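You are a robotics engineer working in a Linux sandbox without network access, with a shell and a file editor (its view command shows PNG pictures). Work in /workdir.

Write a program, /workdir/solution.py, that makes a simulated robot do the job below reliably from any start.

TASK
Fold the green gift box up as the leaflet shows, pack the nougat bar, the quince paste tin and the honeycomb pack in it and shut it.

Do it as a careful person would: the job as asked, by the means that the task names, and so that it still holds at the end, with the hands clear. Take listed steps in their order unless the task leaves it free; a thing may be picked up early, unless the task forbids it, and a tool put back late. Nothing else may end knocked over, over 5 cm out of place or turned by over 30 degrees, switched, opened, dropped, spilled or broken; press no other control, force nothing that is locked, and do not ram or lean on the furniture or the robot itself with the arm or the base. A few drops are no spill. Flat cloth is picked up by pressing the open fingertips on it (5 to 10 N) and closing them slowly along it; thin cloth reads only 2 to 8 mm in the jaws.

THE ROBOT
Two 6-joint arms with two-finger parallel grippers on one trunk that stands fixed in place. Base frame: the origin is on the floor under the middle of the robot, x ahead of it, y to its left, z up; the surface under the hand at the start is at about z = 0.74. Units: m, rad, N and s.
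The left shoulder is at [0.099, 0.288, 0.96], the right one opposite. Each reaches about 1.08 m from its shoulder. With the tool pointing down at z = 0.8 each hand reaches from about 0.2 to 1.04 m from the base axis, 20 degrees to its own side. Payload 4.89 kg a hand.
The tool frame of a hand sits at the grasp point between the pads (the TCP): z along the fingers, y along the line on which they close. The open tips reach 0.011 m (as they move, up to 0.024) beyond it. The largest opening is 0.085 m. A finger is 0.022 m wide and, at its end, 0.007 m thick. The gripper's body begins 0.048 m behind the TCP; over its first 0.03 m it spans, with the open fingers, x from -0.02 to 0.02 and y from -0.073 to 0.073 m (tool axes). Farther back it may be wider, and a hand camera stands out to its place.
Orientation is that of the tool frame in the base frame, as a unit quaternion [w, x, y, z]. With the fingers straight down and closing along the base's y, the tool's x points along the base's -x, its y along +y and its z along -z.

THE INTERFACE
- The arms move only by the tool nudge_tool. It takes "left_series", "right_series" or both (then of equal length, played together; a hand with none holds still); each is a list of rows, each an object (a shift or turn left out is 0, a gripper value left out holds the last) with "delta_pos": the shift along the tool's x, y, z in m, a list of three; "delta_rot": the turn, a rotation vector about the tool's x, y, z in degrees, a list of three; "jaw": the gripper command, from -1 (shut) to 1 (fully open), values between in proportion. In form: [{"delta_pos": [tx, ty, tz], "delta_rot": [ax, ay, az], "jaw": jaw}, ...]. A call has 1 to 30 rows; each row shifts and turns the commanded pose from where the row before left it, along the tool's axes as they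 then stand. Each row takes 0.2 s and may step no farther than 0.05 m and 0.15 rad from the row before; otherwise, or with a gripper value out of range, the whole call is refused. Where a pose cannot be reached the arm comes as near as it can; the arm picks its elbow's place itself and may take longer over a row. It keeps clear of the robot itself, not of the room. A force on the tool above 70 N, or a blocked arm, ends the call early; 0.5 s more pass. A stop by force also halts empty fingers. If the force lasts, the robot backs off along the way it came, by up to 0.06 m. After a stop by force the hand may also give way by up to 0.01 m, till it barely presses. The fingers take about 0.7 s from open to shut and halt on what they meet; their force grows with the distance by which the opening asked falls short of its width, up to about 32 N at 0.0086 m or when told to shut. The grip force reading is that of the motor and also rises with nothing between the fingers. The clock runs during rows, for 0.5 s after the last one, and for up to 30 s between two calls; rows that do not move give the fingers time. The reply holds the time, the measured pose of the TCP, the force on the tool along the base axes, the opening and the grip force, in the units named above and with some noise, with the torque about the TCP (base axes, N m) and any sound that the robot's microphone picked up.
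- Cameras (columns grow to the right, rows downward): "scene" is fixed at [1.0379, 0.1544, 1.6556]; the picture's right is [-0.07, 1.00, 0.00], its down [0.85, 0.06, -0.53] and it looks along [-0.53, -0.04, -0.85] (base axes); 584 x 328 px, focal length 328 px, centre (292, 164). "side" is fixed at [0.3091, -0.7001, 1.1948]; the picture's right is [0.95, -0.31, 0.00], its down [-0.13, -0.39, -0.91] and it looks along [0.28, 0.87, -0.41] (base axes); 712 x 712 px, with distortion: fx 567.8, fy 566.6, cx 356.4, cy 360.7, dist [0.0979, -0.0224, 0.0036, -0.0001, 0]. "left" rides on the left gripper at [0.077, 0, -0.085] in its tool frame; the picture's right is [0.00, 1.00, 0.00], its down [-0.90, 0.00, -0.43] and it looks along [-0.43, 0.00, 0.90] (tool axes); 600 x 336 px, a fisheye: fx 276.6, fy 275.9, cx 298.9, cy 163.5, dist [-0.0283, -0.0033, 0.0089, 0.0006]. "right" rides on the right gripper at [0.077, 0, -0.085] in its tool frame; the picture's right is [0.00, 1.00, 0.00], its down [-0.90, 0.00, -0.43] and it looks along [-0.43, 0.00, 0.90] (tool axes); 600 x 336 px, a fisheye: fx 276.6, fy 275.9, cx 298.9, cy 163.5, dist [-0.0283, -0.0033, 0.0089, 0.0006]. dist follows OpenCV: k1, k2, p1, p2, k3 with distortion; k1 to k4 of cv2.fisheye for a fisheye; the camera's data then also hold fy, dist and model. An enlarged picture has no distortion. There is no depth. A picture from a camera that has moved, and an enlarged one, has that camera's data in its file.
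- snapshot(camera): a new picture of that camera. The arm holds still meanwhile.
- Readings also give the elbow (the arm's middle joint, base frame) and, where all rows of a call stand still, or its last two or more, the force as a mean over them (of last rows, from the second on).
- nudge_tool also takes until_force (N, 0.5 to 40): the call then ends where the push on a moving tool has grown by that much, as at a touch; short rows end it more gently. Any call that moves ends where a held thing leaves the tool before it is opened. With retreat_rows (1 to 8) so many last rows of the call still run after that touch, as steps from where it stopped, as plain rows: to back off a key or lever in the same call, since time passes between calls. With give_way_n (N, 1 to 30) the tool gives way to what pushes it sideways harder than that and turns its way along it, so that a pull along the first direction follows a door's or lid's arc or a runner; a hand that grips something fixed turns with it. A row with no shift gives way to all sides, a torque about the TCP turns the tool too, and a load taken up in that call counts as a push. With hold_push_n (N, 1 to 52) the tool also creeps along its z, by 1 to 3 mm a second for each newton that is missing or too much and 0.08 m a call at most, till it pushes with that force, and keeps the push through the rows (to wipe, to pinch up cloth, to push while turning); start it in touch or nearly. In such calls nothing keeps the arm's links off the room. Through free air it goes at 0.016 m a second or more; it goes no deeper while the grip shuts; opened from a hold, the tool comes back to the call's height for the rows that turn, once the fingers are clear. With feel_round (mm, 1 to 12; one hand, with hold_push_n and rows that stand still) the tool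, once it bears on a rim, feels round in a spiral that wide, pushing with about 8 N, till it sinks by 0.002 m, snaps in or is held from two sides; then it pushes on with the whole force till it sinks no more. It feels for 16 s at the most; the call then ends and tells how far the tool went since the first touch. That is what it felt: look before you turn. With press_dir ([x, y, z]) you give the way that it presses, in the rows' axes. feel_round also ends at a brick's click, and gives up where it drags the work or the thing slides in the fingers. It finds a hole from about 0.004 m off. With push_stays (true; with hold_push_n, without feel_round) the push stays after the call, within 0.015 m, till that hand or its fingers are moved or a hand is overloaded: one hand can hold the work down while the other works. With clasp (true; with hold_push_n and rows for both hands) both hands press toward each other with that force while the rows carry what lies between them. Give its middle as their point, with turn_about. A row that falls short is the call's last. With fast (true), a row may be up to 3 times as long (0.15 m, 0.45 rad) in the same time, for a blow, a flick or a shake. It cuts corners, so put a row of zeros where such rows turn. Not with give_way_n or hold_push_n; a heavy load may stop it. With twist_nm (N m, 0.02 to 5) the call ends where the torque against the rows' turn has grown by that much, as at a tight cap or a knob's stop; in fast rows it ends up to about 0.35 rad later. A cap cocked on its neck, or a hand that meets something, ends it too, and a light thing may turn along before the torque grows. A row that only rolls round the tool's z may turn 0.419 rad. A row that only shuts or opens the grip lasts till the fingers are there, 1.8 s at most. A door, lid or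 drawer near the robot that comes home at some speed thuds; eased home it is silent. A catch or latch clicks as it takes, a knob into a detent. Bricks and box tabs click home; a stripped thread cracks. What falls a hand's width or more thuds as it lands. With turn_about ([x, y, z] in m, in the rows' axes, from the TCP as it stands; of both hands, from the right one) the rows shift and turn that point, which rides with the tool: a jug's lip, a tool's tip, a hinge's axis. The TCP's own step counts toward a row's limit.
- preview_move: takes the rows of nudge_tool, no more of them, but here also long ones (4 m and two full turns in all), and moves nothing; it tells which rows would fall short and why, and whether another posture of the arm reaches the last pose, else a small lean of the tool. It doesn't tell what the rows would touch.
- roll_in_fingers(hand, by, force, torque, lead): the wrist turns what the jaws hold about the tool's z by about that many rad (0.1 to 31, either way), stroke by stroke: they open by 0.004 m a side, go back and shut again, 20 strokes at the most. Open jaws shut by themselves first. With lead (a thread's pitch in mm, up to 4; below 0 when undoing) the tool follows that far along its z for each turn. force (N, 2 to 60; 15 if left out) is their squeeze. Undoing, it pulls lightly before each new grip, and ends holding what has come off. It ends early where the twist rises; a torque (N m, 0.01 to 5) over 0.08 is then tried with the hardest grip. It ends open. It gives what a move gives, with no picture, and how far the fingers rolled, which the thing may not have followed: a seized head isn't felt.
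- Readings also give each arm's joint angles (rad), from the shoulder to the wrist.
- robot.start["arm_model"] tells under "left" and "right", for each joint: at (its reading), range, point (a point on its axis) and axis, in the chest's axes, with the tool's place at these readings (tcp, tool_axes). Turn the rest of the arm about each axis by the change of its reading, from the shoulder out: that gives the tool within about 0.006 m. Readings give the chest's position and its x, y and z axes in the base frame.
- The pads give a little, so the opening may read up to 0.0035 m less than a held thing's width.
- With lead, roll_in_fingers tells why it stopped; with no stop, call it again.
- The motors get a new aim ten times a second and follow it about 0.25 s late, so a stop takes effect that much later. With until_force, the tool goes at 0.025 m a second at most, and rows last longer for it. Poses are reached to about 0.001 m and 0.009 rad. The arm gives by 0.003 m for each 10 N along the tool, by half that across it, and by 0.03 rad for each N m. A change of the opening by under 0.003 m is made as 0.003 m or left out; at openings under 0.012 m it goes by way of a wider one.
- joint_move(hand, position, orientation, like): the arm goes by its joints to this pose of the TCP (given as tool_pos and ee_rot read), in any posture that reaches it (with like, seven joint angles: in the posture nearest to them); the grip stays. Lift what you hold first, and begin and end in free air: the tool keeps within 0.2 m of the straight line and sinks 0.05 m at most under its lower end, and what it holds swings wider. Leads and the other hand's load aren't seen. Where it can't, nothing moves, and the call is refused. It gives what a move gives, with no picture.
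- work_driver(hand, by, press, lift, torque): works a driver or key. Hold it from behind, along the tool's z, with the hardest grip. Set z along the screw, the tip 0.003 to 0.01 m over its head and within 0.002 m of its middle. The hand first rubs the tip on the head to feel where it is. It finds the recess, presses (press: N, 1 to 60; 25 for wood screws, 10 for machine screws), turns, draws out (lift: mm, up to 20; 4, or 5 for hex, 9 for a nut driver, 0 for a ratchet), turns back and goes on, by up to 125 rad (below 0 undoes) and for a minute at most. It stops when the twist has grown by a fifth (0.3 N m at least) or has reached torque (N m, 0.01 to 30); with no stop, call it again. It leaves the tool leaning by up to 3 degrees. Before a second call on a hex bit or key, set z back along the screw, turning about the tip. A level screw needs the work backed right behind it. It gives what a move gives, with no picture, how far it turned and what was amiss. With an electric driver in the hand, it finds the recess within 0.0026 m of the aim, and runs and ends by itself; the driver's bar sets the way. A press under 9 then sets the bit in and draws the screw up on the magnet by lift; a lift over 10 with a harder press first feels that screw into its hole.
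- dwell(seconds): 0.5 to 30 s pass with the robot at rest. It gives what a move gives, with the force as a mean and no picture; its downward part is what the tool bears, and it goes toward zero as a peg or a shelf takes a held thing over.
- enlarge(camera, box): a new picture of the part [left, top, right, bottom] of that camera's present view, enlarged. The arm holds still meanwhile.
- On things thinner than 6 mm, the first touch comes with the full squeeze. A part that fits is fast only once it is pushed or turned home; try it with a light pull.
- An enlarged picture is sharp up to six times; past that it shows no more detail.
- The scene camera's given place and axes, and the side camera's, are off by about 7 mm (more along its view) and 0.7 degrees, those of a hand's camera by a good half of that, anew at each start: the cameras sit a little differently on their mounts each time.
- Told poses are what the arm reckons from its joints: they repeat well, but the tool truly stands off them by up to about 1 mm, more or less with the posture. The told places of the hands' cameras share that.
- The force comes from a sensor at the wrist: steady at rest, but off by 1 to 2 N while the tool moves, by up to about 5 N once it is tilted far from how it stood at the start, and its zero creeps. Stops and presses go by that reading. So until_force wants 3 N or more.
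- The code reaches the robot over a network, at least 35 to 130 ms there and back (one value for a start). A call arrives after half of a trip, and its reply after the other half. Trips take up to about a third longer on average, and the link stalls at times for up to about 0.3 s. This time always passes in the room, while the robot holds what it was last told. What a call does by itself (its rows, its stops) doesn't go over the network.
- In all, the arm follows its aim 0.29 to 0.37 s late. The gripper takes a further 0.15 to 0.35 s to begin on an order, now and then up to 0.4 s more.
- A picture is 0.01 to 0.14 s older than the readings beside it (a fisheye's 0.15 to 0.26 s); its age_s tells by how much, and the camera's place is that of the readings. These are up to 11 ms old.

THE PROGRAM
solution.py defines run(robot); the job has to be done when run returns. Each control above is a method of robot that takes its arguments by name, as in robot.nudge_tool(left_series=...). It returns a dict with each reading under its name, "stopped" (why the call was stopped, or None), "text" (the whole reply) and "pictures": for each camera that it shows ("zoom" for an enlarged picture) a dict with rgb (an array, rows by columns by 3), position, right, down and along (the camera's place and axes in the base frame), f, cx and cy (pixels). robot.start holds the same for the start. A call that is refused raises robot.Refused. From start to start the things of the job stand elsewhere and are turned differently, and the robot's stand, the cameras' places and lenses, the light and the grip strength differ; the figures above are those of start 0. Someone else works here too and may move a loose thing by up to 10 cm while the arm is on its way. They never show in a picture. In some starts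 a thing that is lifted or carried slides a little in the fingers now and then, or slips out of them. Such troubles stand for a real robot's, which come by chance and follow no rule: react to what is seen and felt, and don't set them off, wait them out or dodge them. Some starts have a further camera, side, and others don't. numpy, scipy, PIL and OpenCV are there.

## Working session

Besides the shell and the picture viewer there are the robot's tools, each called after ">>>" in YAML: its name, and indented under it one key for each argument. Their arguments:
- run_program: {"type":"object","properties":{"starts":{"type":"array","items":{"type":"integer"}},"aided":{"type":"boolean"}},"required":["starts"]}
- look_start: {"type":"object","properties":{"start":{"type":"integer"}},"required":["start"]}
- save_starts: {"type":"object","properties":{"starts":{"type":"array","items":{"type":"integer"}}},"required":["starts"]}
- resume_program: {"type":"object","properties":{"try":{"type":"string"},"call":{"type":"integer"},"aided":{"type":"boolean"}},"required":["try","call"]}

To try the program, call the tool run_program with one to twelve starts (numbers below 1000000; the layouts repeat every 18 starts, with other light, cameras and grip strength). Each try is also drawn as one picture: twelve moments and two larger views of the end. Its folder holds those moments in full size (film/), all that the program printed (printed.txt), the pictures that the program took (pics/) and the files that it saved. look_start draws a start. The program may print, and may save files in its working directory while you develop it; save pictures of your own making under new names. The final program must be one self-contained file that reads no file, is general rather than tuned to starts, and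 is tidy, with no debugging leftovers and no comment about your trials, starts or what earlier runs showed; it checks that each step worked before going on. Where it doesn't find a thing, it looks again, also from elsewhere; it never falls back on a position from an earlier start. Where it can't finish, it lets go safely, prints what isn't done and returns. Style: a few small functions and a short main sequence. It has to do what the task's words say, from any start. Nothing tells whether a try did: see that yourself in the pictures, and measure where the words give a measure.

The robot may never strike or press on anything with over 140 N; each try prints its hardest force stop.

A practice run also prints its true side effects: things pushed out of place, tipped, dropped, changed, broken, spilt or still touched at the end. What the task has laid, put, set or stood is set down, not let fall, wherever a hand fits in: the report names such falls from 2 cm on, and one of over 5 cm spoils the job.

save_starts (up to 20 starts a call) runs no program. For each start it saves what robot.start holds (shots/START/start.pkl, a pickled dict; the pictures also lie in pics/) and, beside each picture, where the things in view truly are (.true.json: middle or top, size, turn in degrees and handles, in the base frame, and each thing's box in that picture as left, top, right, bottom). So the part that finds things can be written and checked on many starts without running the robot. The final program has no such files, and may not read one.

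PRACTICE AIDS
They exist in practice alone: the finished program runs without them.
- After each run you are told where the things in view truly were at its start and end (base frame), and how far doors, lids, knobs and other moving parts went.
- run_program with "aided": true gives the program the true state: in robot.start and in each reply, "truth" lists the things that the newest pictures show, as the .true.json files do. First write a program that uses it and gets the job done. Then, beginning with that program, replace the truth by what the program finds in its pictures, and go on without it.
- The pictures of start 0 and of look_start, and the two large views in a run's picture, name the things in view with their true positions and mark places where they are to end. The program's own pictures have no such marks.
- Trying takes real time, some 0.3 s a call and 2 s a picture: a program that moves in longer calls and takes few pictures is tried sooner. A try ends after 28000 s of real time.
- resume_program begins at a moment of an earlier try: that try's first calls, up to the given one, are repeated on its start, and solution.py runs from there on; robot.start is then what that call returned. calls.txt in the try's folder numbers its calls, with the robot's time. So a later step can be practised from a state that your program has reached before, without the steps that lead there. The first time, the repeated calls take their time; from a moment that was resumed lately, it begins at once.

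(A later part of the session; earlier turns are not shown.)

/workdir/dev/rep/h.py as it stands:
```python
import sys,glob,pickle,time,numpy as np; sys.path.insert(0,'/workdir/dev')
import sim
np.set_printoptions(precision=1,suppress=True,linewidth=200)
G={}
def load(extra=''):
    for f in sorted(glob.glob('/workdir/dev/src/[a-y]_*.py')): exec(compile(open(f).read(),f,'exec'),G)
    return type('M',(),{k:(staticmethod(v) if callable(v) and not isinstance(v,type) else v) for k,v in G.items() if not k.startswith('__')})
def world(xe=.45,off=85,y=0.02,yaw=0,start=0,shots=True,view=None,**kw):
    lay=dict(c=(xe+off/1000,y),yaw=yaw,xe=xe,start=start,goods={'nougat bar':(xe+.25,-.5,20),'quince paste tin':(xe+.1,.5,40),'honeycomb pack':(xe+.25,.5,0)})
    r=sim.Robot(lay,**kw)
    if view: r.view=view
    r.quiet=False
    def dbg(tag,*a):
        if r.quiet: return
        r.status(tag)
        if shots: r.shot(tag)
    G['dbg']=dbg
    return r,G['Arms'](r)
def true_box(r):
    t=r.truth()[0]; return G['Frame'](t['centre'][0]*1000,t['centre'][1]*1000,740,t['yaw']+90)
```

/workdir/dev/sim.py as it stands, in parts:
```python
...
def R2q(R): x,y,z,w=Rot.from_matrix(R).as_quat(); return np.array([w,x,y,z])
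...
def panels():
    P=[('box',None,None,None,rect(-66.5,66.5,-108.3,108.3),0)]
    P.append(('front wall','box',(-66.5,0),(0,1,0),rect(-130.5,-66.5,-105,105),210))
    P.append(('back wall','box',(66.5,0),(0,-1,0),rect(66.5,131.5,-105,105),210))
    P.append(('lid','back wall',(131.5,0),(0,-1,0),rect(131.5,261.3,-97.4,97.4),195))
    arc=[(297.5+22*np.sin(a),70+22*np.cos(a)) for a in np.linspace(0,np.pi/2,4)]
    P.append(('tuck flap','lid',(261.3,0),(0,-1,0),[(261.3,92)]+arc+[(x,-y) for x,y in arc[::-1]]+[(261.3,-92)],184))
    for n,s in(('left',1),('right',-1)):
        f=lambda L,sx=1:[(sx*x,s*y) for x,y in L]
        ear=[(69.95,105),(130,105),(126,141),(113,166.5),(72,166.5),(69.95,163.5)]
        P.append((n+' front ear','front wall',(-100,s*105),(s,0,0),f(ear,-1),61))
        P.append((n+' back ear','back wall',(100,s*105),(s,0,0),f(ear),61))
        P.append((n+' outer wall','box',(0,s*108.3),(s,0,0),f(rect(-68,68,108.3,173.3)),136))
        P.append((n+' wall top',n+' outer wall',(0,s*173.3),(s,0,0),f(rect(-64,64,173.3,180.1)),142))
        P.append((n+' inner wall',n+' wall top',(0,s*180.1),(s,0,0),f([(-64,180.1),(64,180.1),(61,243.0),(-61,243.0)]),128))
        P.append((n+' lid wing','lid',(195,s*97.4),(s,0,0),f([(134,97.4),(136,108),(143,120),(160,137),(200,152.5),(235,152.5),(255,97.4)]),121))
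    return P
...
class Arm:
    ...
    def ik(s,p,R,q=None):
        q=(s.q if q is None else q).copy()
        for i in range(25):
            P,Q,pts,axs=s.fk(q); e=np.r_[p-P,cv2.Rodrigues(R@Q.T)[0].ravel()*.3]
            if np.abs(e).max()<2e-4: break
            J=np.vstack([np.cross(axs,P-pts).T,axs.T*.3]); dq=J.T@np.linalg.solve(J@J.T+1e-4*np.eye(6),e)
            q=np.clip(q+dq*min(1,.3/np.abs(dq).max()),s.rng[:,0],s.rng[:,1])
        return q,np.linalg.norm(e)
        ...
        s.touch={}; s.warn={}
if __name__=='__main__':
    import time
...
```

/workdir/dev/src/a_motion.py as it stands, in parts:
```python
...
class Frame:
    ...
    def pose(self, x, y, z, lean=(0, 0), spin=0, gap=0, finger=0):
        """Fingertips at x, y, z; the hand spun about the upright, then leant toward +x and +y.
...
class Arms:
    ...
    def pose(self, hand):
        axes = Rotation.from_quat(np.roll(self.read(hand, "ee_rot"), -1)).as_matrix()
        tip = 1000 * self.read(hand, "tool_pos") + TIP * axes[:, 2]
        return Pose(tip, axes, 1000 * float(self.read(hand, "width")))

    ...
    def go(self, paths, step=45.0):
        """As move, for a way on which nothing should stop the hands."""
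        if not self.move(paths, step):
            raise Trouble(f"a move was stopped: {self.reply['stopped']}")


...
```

View /workdir/pics/rep.png

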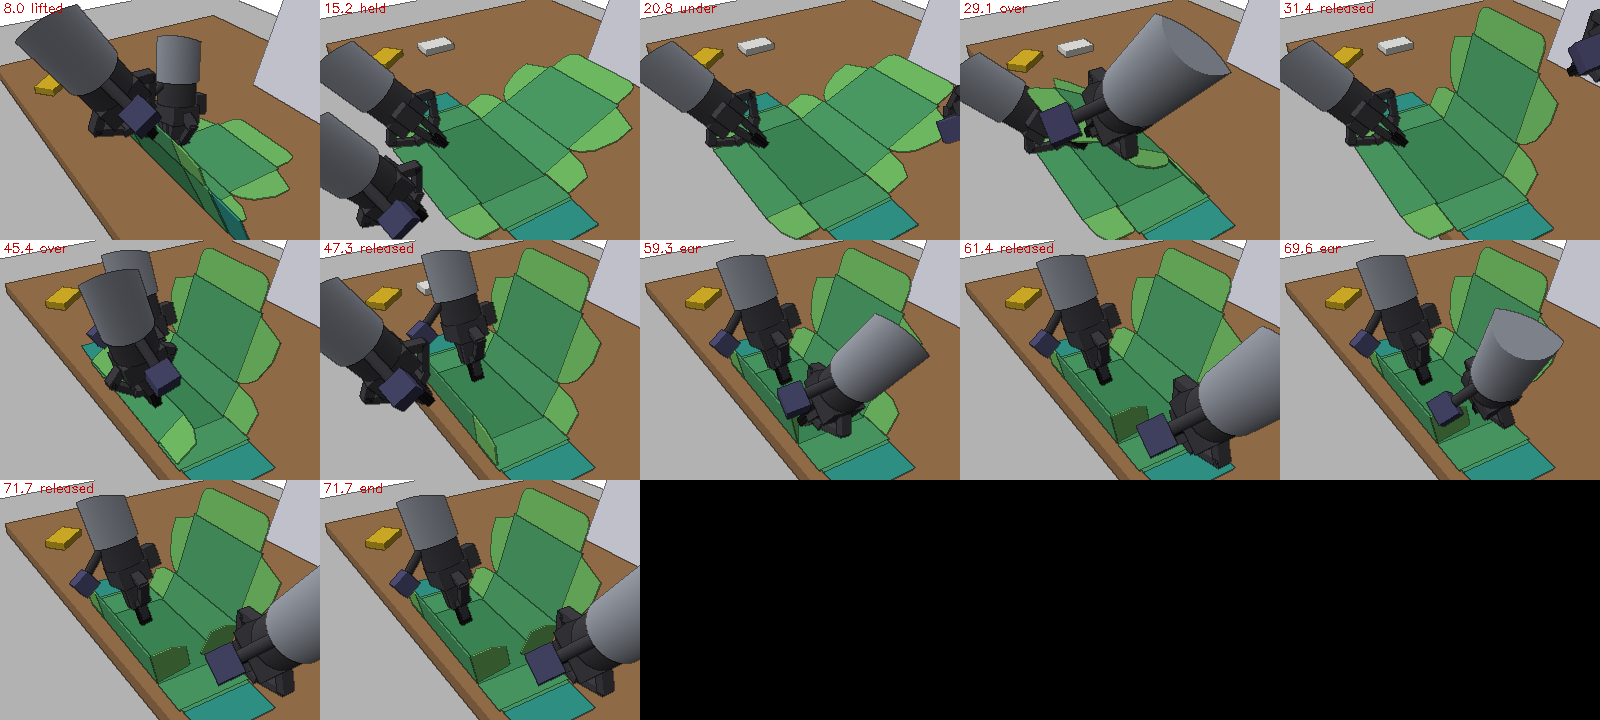

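```bash
cd /workdir/dev/rep; cat > clear.py <<'E'
from h import *
import mujoco,itertools
def put(r,h,p):
    a=r.car[h][0]; r.d.qpos[a:a+7]=np.r_[(p.tip-23.3*p.axes[:,2])/1000,sim.R2q(p.axes)]
def clearance(r,h,others,skip=()):
    mujoco.mj_kinematics(r.m,r.d); best=(1,'','')
    for i,n in enumerate(r.gn):
        if n.startswith(h+'_') and not any(k in n for k in skip):
            for o in others:
                d=mujoco.mj_geomDistance(r.m,r.d,i,r.m.geom(o).id,.05,None)
                if d<best[0]: best=(d,n,o)
    return best
if __name__=='__main__':
    M=load(); r,arms=world(xe=.35,off=94); B=true_box(r); arms.go({1:[arms.aim[1]._replace(gap=0)]*2})
    r.d.qpos[r.m.joint('back wall').qposadr[0]]=np.radians(float(sys.argv[1])); r.d.qpos[r.m.joint('lid').qposadr[0]]=np.radians(float(sys.argv[2])); out=[]
    for x,y,lx,ly,sp in itertools.product((-52,-84),(40,70,95),(-25,-35,-45,-52),(0,15,25,35,45),range(-180,180,30)):
        if np.hypot(lx,ly)>56: continue
        p=B.pose(x,y,8,(lx,ly),sp); put(r,'left',p)
        c=clearance(r,'left',['lid','tuck flap','left lid wing','left back ear']); t=clearance(r,'left',['table','front wall','stand','left front ear'],('pad','bracket'))
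        out.append((min(c[0],t[0]+.004),x,y,lx,ly,sp,c,t,p))
    for X in(-52,-84):
      for lim in(46,56):
        for o in sorted([o for o in out if o[1]==X and np.hypot(o[3],o[4])<=lim],key=lambda o:-o[0])[:5]:
            A=r.arm['left']; p=o[-1]; q,e=A.ik((p.tip-23.3*p.axes[:,2])/1000,p.axes); q,e=A.ik((p.tip-23.3*p.axes[:,2])/1000,p.axes,q); print(round(o[0]*1000),o[1:6],o[6][1:],o[7][1:],round(e,3),q.round(1))
        print()
E
python3 clear.py 140 8
```

```text
-2 (-52, 95, -35, 25, 150) ('left_palm', 'left lid wing') ('left_m_link', 'left front ear') 0.0 [0.3 0.9 2.7 4.3 1.4 3. ]
-2 (-52, 95, -35, 25, -30) ('left_palm', 'left lid wing') ('left_m_link', 'table') 0.0 [ 0.3  0.9  2.7  4.3  1.4 -0.1]
-3 (-52, 95, -35, 25, -180) ('left_palm', 'left lid wing') ('left_m_coupler', 'table') 0.0 [ 0.3  0.9  2.7  4.3  1.4 -2.8]
-3 (-52, 95, -35, 25, 0) ('left_palm', 'left lid wing') ('left_p_knuckle', 'table') 0.0 [0.3 0.9 2.7 4.3 1.4 0.4]
-5 (-52, 95, -45, 0, -180) ('left_body', 'tuck flap') ('left_back', 'front wall') 0.0 [ 0.7  0.8  2.5  4.   2.1 -2.6]

10 (-52, 95, -52, 15, 30) ('left_palm', 'left lid wing') ('left_p_knuckle', 'left front ear') 0.0 [0.6 1.1 2.6 4.6 1.8 1. ]
7 (-52, 95, -45, 25, 0) ('left_back', 'left lid wing') ('left_p_link', 'left front ear') 0.0 [0.4 1.1 2.7 4.6 1.5 0.4]
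7 (-52, 70, -45, 25, -180) ('left_palm', 'tuck flap') ('left_m_link', 'front wall') 0.0 [ 0.5  1.   2.6  4.5  1.5 -2.7]
4 (-52, 95, -45, 15, -180) ('left_palm', 'tuck flap') ('left_p_knuckle', 'front wall') 0.0 [ 0.5  0.9  2.6  4.4  1.7 -2.7]
4 (-52, 95, -52, 0, 30) ('left_palm', 'tuck flap') ('left_p_knuckle', 'table') 0.0 [0.8 0.9 2.5 4.2 2.1 1.1]

11 (-84, 95, -35, 25, 150) ('left_cam', 'tuck flap') ('left_m_link', 'left front ear') 0.0 [0.4 0.9 2.7 4.4 1.4 3. ]
11 (-84, 95, -45, 0, 30) ('left_palm', 'tuck flap') ('left_p_link', 'front wall') 0.0 [0.8 0.8 2.6 4.  2.1 1.1]
7 (-84, 95, -35, 25, -30) ('left_back', 'tuck flap') ('left_p_link', 'left front ear') 0.0 [ 0.4  0.9  2.7  4.4  1.4 -0.1]
5 (-84, 95, -25, 35, 0) ('left_back', 'left lid wing') ('left_p_knuckle', 'left front ear') 0.0 [0.1 0.9 2.8 4.3 1.  0.3]
5 (-84, 95, -25, 25, -180) ('left_palm', 'lid') ('left_m_link', 'left front ear') 0.0 [ 0.3  0.7  2.8  4.   1.3 -2.8]

18 (-84, 95, -45, 15, 30) ('left_m_driver', 'tuck flap') ('left_p_link', 'front wall') 0.0 [0.6 1.  2.7 4.4 1.8 1. ]
16 (-84, 95, -45, 15, 0) ('left_back', 'tuck flap') ('left_p_link', 'left front ear') 0.0 [0.6 1.  2.7 4.4 1.8 0.5]
15 (-84, 95, -35, 35, 0) ('left_back', 'left lid wing') ('left_p_knuckle', 'left front ear') 0.0 [0.2 1.2 2.8 4.7 1.1 0.4]
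15 (-84, 95, -52, 0, -60) ('left_palm', 'tuck flap') ('left_m_coupler', 'front wall') 0.0 [ 0.8  0.9  2.5  4.2  2.2 -0.4]
15 (-84, 95, -45, 15, 90) ('left_m_coupler', 'left lid wing') ('left_p_coupler', 'left front ear') 0.0 [0.6 1.  2.7 4.4 1.8 2.1]
```

```bash
cd /workdir; ls; ls dev dev/src dev/rep runs; cat dev/src/a_motion.py
```

```text
__pycache__
dev
pics
runs
shots
solution.py
start0
dev:
cam.py
dbg.py
e1.py
e2.py
e3.py
e4.py
e5.py
last.sh
lib.py
mk.sh
rep
sheet.py
sim.py
src

dev/rep:
clear.py
h.py
t1.py
t2.py
t3.py
t4.py

dev/src:
a_motion.py
c_fold.py

runs:
002_start0
003_start0
004_start0
005_start0
006_start0
007_start0
007_start11
008_start0
008_start1
008_start11
008_start15
008_start3
008_start33
008_start7
import re
from collections import namedtuple

import cv2
import numpy as np
from scipy.optimize import least_squares
from scipy.spatial.transform import Rotation

LEFT, RIGHT = 1, -1                       # a hand, and the sign of y on its side
NAME = {LEFT: "left", RIGHT: "right"}
DOWN = np.diag([-1.0, 1.0, -1.0])         # fingers down, closing along y
TIP = 23.3                                # shut fingertips beyond the TCP
FULL = 85.0                               # largest opening
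GIVE_ALONG, GIVE_ACROSS = 0.37, 0.18      # the arm's give in mm per newton

Pose = namedtuple("Pose", "tip axes gap")


class Trouble(Exception):
    """A step has not worked and cannot be put right."""


def sin(degrees):
    return np.sin(np.radians(degrees))


def cos(degrees):
    return np.cos(np.radians(degrees))


def turn(x=0.0, y=0.0, z=0.0):
    """The matrix of a rotation vector given in degrees."""
    return Rotation.from_rotvec([x, y, z], degrees=True).as_matrix()


def wrap(degrees, period=360.0):
    return (degrees + period / 2) % period - period / 2


class Frame:
    """A place and heading on the table, with z up from its top."""

    def __init__(self, x, y, z, yaw=0.0):
        self.origin = np.array([x, y, z], float)
        self.yaw = yaw
        self.axes = turn(z=yaw)

    def world(self, points):
        return self.origin + np.asarray(points, float) @ self.axes.T

    def local(self, points):
        return (np.asarray(points, float) - self.origin) @ self.axes

    def moved(self, x=0.0, y=0.0, yaw=0.0):
        return Frame(*self.world([x, y, 0]), self.yaw + yaw)

    def pose(self, x, y, z, lean=(0, 0), spin=0, gap=0, finger=0):
        """Fingertips at x, y, z; the hand spun about the upright, then leant toward +x and +y.

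        With finger +1 or -1 the point is the tip of the finger on that side of the tool's y.
        """
        axes = self.axes @ turn(-lean[1], lean[0]) @ turn(z=spin) @ DOWN
        reach = np.sqrt(57.5 ** 2 - (gap / 2 - 5.65) ** 2) - 34
        return Pose(self.world([x, y, z]) - axes @ [0, finger * (gap / 2 + 2.5), reach - TIP], axes, gap)


def shifted(pose, by):
    return pose._replace(tip=pose.tip + by)


def raised(pose, height):
    return shifted(pose, np.array([0, 0, height]))


def backed(pose, distance):
    return shifted(pose, -distance * pose.axes[:, 2])


class Arms:
    """Moves both hands through lists of poses and keeps the newest readings."""

    def __init__(self, robot):
        self.robot = robot
        self.reply = robot.start
        self.heard = ""
        self.aim = {hand: self.pose(hand)._replace(gap=FULL) for hand in NAME}

    def read(self, hand, what):
        return np.array(self.reply[f"{NAME[hand]}_{what}"], float)

    def pose(self, hand):
        axes = Rotation.from_quat(np.roll(self.read(hand, "ee_rot"), -1)).as_matrix()
        tip = 1000 * self.read(hand, "tool_pos") + TIP * axes[:, 2]
        return Pose(tip, axes, 1000 * float(self.read(hand, "width")))

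    def force(self, hand):
        return self.read(hand, "mean force" if f"{NAME[hand]}_mean force" in self.reply else "force")

    def call(self, control, **arguments):
        self.reply = getattr(self.robot, control)(**arguments)
        self.heard += self.reply["text"]
        return self.reply

    def wait(self, seconds=0.5):
        self.call("dwell", seconds=seconds)

    def move(self, paths, step=45.0, **options):
        """Plays {hand: poses}, pose by pose together, at `step` mm a row; True if nothing stopped it."""
        tracks = {hand: [self.aim[hand]] for hand in paths}
        for index in range(max(map(len, paths.values()))):
            goals = {hand: path[min(index, len(path) - 1)] for hand, path in paths.items()}
            count = max(rows_needed(tracks[hand][-1], goals[hand], step) for hand in paths)
            for hand, goal in goals.items():
                start = tracks[hand][-1]
                tracks[hand] += [between(start, goal, k / count) for k in range(1, count + 1)]
        for first in range(0, len(next(iter(tracks.values()))) - 1, 30):
            parts = {hand: track[first:first + 31] for hand, track in tracks.items()}
            series = {NAME[hand] + "_series": list(map(row, part, part[1:])) for hand, part in parts.items()}
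            stopped = self.call("nudge_tool", **series, **options)["stopped"]
            for hand, part in parts.items():
                self.aim[hand] = nearest_on(part, self.pose(hand)) if stopped else part[-1]
                self.anchor(hand)
            if stopped:
                return False
        return True

    def anchor(self, hand):
        """Rows are relative, so a free hand's aim is tied to its reading again after each call."""
        tip = self.pose(hand).tip
        if np.linalg.norm(self.force(hand)) < 6 and np.linalg.norm(tip - self.aim[hand].tip) < 6:
            self.aim[hand] = self.aim[hand]._replace(tip=tip)

    def go(self, paths, step=45.0):
        """As move, for a way on which nothing should stop the hands."""
        if not self.move(paths, step):
            raise Trouble(f"a move was stopped: {self.reply['stopped']}")


def centre(pose):
    return pose.tip - TIP * pose.axes[:, 2]


def turn_between(a, b):
    return Rotation.from_matrix(a.axes.T @ b.axes).as_rotvec(degrees=True)


def between(a, b, share):
    return Pose(a.tip + share * (b.tip - a.tip), a.axes @ turn(*share * turn_between(a, b)),
                a.gap + share * (b.gap - a.gap))


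def rows_needed(a, b, step):
    return int(np.ceil(max(1, np.linalg.norm(b.tip - a.tip) / step, np.linalg.norm(turn_between(a, b)) / 8.4)))


def row(a, b):
    return {"delta_pos": (a.axes.T @ (centre(b) - centre(a)) / 1000).tolist(),
            "delta_rot": turn_between(a, b).tolist(),
            "jaw": float(np.clip(2 * b.gap / FULL - 1, -1, 1))}


def nearest_on(track, pose):
    """The pose of a track at which a stopped hand stands."""
    fine = [between(a, b, share) for a, b in zip(track, track[1:]) for share in np.linspace(0, 1, 21)]
    return min(fine, key=lambda p: np.linalg.norm(p.tip - pose.tip) + np.linalg.norm(turn_between(p, pose)))


def pressing(pose, newtons):
    """The aim at which fingertips that touch at `pose` press straight down with that force."""
    along = pose.axes[:, 2]
    load = np.array([0, 0, -newtons])
    return shifted(pose, GIVE_ACROSS * load + (GIVE_ALONG - GIVE_ACROSS) * along * (along @ load))
```

```bash
cd /workdir; cat dev/src/c_fold.py; cat dev/dbg.py; cat dev/mk.sh; cat dev/last.sh; cat dev/rep/h.py; cat dev/rep/t4.py
```

```text
CARD, WALL = 3.0, 65.0
HALF_X, HALF_Y = 66.5, 108.3              # from the middle of the base to its creases
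ROLL_Y, FLAP_Y = 175.0, 243.0             # the side flap's top fold and its edge, lying flat
PAD = 10.8                                # half the width of a finger


def hold(arms, hand, box, x, y, lean=(0, 0), spin=0, via=(), force=22, others=None):
    """Pins the card to the table with one hand; gives the pose at which it touches."""
    touch = box.pose(x, y, CARD + 6 * sin(np.hypot(*lean)), lean, spin)
    arms.go({hand: [*via, raised(touch, 10)], **(others or {})})
    arms.go({hand: [touch, pressing(touch, force)]}, step=10)
    return touch


def swing(hinge, angle, radius, behind, sense):
    """Distance and height of a point `behind` a flap that points along `sense` when flat."""
    return (hinge + sense * (radius * cos(angle) + behind * sin(angle)),
            CARD / 2 + radius * sin(angle) - behind * cos(angle))


def behind_flap(box, hinge, length, angle, lean, y, out=0.0):
    """The right hand's fingers, leaning toward the robot, behind the edge of a flap that points that way."""
    edge = np.array(swing(hinge, angle, length + out, CARD / 2, -1))
    slope = max(angle, 90 - lean)
    x, z = edge - 14 * np.array([-cos(slope), sin(slope)]) - np.interp(angle, [40, 70], [10, 7]) * np.array([cos(lean), sin(lean)])
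    return box.pose(x, y, z, (-lean, 0), 90)


def start_back_crease(arms, box):
    """With the back wall pinned, lifts all that lies before it by the overhanging front edge."""
    def pusher(angle, out=0):
        return behind_flap(box, HALF_X, 2 * HALF_X + WALL, angle, 34, -55, out)

    touch = hold(arms, LEFT, box, 92, 30, (12, 15), via=[box.pose(92, 30, 110, (12, 15))],
                 others={RIGHT: [raised(pusher(0, 18), 110), pusher(-2, 18)]})
    arms.go({RIGHT: [pusher(-2), pusher(0), pusher(4)] + [pusher(a) for a in (12, 23, 34, 45, 56, 68)]}, step=25)
    dbg('lifted')
    arms.go({RIGHT: [pusher(a) for a in (56, 44, 32, 22)]})
    arms.go({LEFT: [raised(touch, 15), box.pose(45, 45, 55, (-5, 14), -40), box.pose(-32, 60, 80, (-38, 15), -90)]})
    touch = box.pose(-44, 60, CARD + 5, (-38, 15), -90)
    arms.go({LEFT: [raised(touch, 25), raised(touch, 8)], RIGHT: [pusher(6, 2), pusher(-2, 6)]}, step=25)
    arms.go({LEFT: [touch, pressing(touch, 22)], RIGHT: [pusher(-2, 12), pusher(-2, 18)]}, step=10)
    dbg('held')
    arms.go({RIGHT: [raised(pusher(0, 18), 60), box.pose(-60, -230, 120, (-10, -30), 45)]})


def raise_back_wall(arms, box):
    def pusher(angle, y=-73):
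        x, z = swing(HALF_X, angle, 212, np.interp(angle, [0, 90, 130, 170], [36, 12, 12, 6]), 1)
        return box.pose(x, y, max(z, 12), (0, -np.interp(angle, [30, 90], [52, 42])))

    arms.go({RIGHT: [box.pose(200, -240, 100, (0, -45)), pusher(12, -150), pusher(12)]})
    dbg('under')
    arms.go({RIGHT: [pusher(a) for a in range(20, 141, 10)] + [pusher(145)]}, step=40)
    arms.wait(5)
    dbg('over')
    arms.go({RIGHT: [pusher(a) for a in range(135, 69, -10)] + [pusher(65, -130)]})
    dbg('released')


def raise_front_wall(arms, box):
    def pusher(angle, out=0):
        return behind_flap(box, -HALF_X, WALL, angle, np.interp(angle, [80, 170], [34, 12]), -45, out)

    hold(arms, LEFT, box, 22, 45, (-5, 20), force=26, via=[raised(arms.aim[LEFT], 30), box.pose(22, 45, 40, (-5, 20))],
         others={RIGHT: [box.pose(100, -260, 150, (0, -20), 30), box.pose(-110, -200, 100, (-30, -10), 90), raised(pusher(0, 18), 50)]})
    arms.go({RIGHT: [pusher(-5, 18), pusher(-5)]}, step=30)
    arms.go({RIGHT: [pusher(a) for a in np.linspace(0, 152, 13)]}, step=16)
    arms.wait(4)
    dbg('over')
    arms.go({RIGHT: [pusher(a) for a in np.linspace(140, 70, 5)] + [pusher(60, 35)]}, step=25)
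    dbg('released')


def fold_ear(arms, box, side, end):
    """The hand of that side sweeps the ear at that end round till it nearly lies against its wall."""
    def at(x, y, lean_x=-12, lean_y=30, z=10):
        return box.pose(end * x, side * y, z, (end * lean_x, side * lean_y))

    def behind(angle, radius):
        away = 14
        return at(HALF_X - radius * sin(angle) + away * cos(angle), 105 + radius * cos(angle) + away * sin(angle),
                  np.interp(angle, [0, 60], [5, -12]), np.interp(angle, [0, 90], [42, 32]))

    arms.go({side: [at(80, 250, 5, 40, 90), at(105, 205, 5, 42, 14), at(100, 150, 5, 42)]})
    arms.go({side: [behind(a, 42) for a in range(0, 151, 15)] + [behind(156, 42)]}, step=14)
    arms.wait(3)
    dbg('ear')
    arms.go({side: [behind(a, 42) for a in (135, 110, 85)] + [at(20, 150, -5, 32, 14), at(20, 190, 0, 35, 60)]}, step=25)
    dbg('released')


def take_over(arms, hand, box):
    """This hand pins the base while the other one leaves it."""
    other = arms.aim[-hand]
    return hold(arms, hand, box, -5, hand * 45, (-10, hand * 20), via=[box.pose(-5, hand * 190, 120, (-10, hand * 25)), box.pose(-5, hand * 70, 110, (-10, hand * 20))],
                others={-hand: [raised(other, 110), box.pose(-5, -hand * 190, 120, (-10, -hand * 25))]})


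def lift_side_flap(arms, box, side):
    """Bites on the edge of the flat side flap and bends its end up, so that a finger gets under it."""
    def lifter(angle, bite):
        y, z = swing(ROLL_Y, angle, FLAP_Y - ROLL_Y - bite, CARD / 2, 1)
        return box.pose(-5, side * (y + PAD), z, spin=-90 * side)

    arms.go({side: [raised(lifter(0, -10), 70), raised(lifter(0, -10), 8)]})
    arms.go({side: [lifter(0, -10), lifter(0, 0), lifter(0, 4.5)]}, step=5)
    dbg('bite')
    arms.go({side: [lifter(a, 4.5) for a in (3, 8, 15, 25, 35, 45, 60)]}, step=12)
    dbg('lifted')
    arms.go({side: [lifter(58, -25)]})


def roll_side_wall(arms, box, side):
    def at(y, z, lean, gap=0):
        return box.pose(-5, side * y, z, (0, side * lean), 0, gap, -side if gap else 0)

    arms.go({side: [at(275, 45, 45), at(262, 12, 45)]})
    dbg('rest')
    arms.go({side: [at(*p) for p in ((232, 14, 45), (212, 45, 45), (190, 75, 45), (160, 98, 45), (120, 110, 42))]}, step=20)
    dbg('upright')
    arms.go({side: [at(*p) for p in ((92, 112, 38), (70, 102, 33))]}, step=14)
    dbg('bent')
    arms.go({side: [at(70, 102, 33, g) for g in (17, 34, 50, 66)]})
    dbg('open')
    arms.go({side: [at(*p) for p in ((60, 78, 22, 53), (60, 55, 5, 48), (68, 38, 0, 40))]}, step=10)
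    dbg('down')
    shut = box.pose(-5, side * 104.9, 34)
    arms.go({side: [at(80, 34, 0, 27), shut._replace(gap=14), shut, shut]}, step=4)
    dbg('shut')
    arms.go({side: [raised(shut, -4), raised(shut, -8)]}, step=3)
    dbg('pressed')
    arms.go({side: [raised(shut._replace(gap=30), -8)] * 2 + [raised(shut._replace(gap=30), 70)]})
    dbg('released')
np.set_printoptions(precision=1, suppress=True, linewidth=200)
XE=[350,490,410,430,460,390,540,410,400,400,510,510,530,550,490,450,400,390]
ARMS=[]
def things(arms): return {t['name'].replace('green gift box ','').replace('green gift box','box'):t for t in arms.reply.get('truth',[])}
def tbox(arms):
    t=things(arms)['box']; return Frame(t['centre'][0]*1000,t['centre'][1]*1000,740,t['yaw']+90)
def angle_of(arms,n): return things(arms).get(n,{}).get('now',np.nan)
def real_dbg(tag):
    arms=ARMS[0]; T=things(arms); ab=lambda n:''.join(w[0] for w in n.split()).upper() if ' ' in n else n
    snd=re.findall(r'[^.\n]*(?:click|thud|crack|sound|heard)[^.\n]*',arms.heard); arms.heard=''
    print(f"[{arms.reply['t']:.0f}s] {tag} |",' '.join(f"{ab(n)}={t['now']:.0f}" for n,t in sorted(T.items()) if 'now' in t and abs(t['now'])>0.6),'|',*([T['box']['centre'],T['box']['yaw']+90,T['box']['tilt']] if 'box' in T else []),'L',arms.force(LEFT),'R',arms.force(RIGHT),*snd)
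def zoom(arms,P,half=170,cam='side'):
    pic=arms.robot.start.get('pictures',{}).get(cam)
    if pic is None: return
    Q=(np.array(P)/1000-pic['position'])@np.column_stack([pic['right'],pic['down'],pic['along']])
    u,v=pic['cx']+pic['f']*Q[0]/Q[2],pic['cy']+pic['f']*Q[1]/Q[2]; w=pic['f']*half/1000/Q[2]; H,W=pic['rgb'].shape[:2]; hh=w*H/W
    keep=arms.reply
    arms.robot.enlarge(camera=cam,box=[int(max(0,u-w)),int(max(0,v-hh)),int(min(W,u+w)),int(min(H,v+hh))]); arms.call('snapshot',camera='scene')
#!/bin/bash
cd /workdir; cat "$@" > solution.py
#!/bin/bash
d=$(ls -d /workdir/runs/* | tail -1); echo $d; cut -c1-${1:-220} $d/printed.txt
import sys,glob,pickle,time,numpy as np; sys.path.insert(0,'/workdir/dev')
import sim
np.set_printoptions(precision=1,suppress=True,linewidth=200)
G={}
def load(extra=''):
    for f in sorted(glob.glob('/workdir/dev/src/[a-y]_*.py')): exec(compile(open(f).read(),f,'exec'),G)
    return type('M',(),{k:(staticmethod(v) if callable(v) and not isinstance(v,type) else v) for k,v in G.items() if not k.startswith('__')})
def world(xe=.45,off=85,y=0.02,yaw=0,start=0,shots=True,view=None,**kw):
    lay=dict(c=(xe+off/1000,y),yaw=yaw,xe=xe,start=start,goods={'nougat bar':(xe+.25,-.5,20),'quince paste tin':(xe+.1,.5,40),'honeycomb pack':(xe+.25,.5,0)})
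    r=sim.Robot(lay,**kw)
    if view: r.view=view
    r.quiet=False
    def dbg(tag,*a):
        if r.quiet: return
        r.status(tag)
        if shots: r.shot(tag)
    G['dbg']=dbg
    return r,G['Arms'](r)
def true_box(r):
    t=r.truth()[0]; return G['Frame'](t['centre'][0]*1000,t['centre'][1]*1000,740,t['yaw']+90)
from h import *
xe=float(sys.argv[1]); a,b=map(int,sys.argv[2:4]); V=eval(sys.argv[4]) if len(sys.argv)>4 else [(-.35,-.55,.45,.0,0,.02,40)]
M=load(); r,arms=world(xe=xe,off=94,view=V); B=lambda:true_box(r); L,R=1,-1
S=[lambda:(M.start_back_crease(arms,B()),M.raise_back_wall(arms,B())),
   lambda:M.raise_front_wall(arms,B()),
   lambda:(M.hold(arms,L,B(),-5,45,(-10,20),via=[M.raised(arms.aim[L],20)],others={R:[B().pose(-120,-200,100,(-10,-30),45)]}),M.fold_ear(arms,B(),R,-1),M.fold_ear(arms,B(),R,1)),
   lambda:(M.take_over(arms,R,B()),M.fold_ear(arms,B(),L,-1),M.fold_ear(arms,B(),L,1)),
   lambda:(M.lift_side_flap(arms,B(),L),M.roll_side_wall(arms,B(),L)),
   lambda:(M.take_over(arms,L,B()),M.lift_side_flap(arms,B(),R),M.roll_side_wall(arms,B(),R))]
if a: r.restore(f'c{xe}_{a}',arms,M.Pose)
try:
    for k in range(a,b): S[k](); r.save(f'c{xe}_{k+1}',arms)
finally: r.status('end'); r.shot('end'); r.sheet(cols=5)
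```

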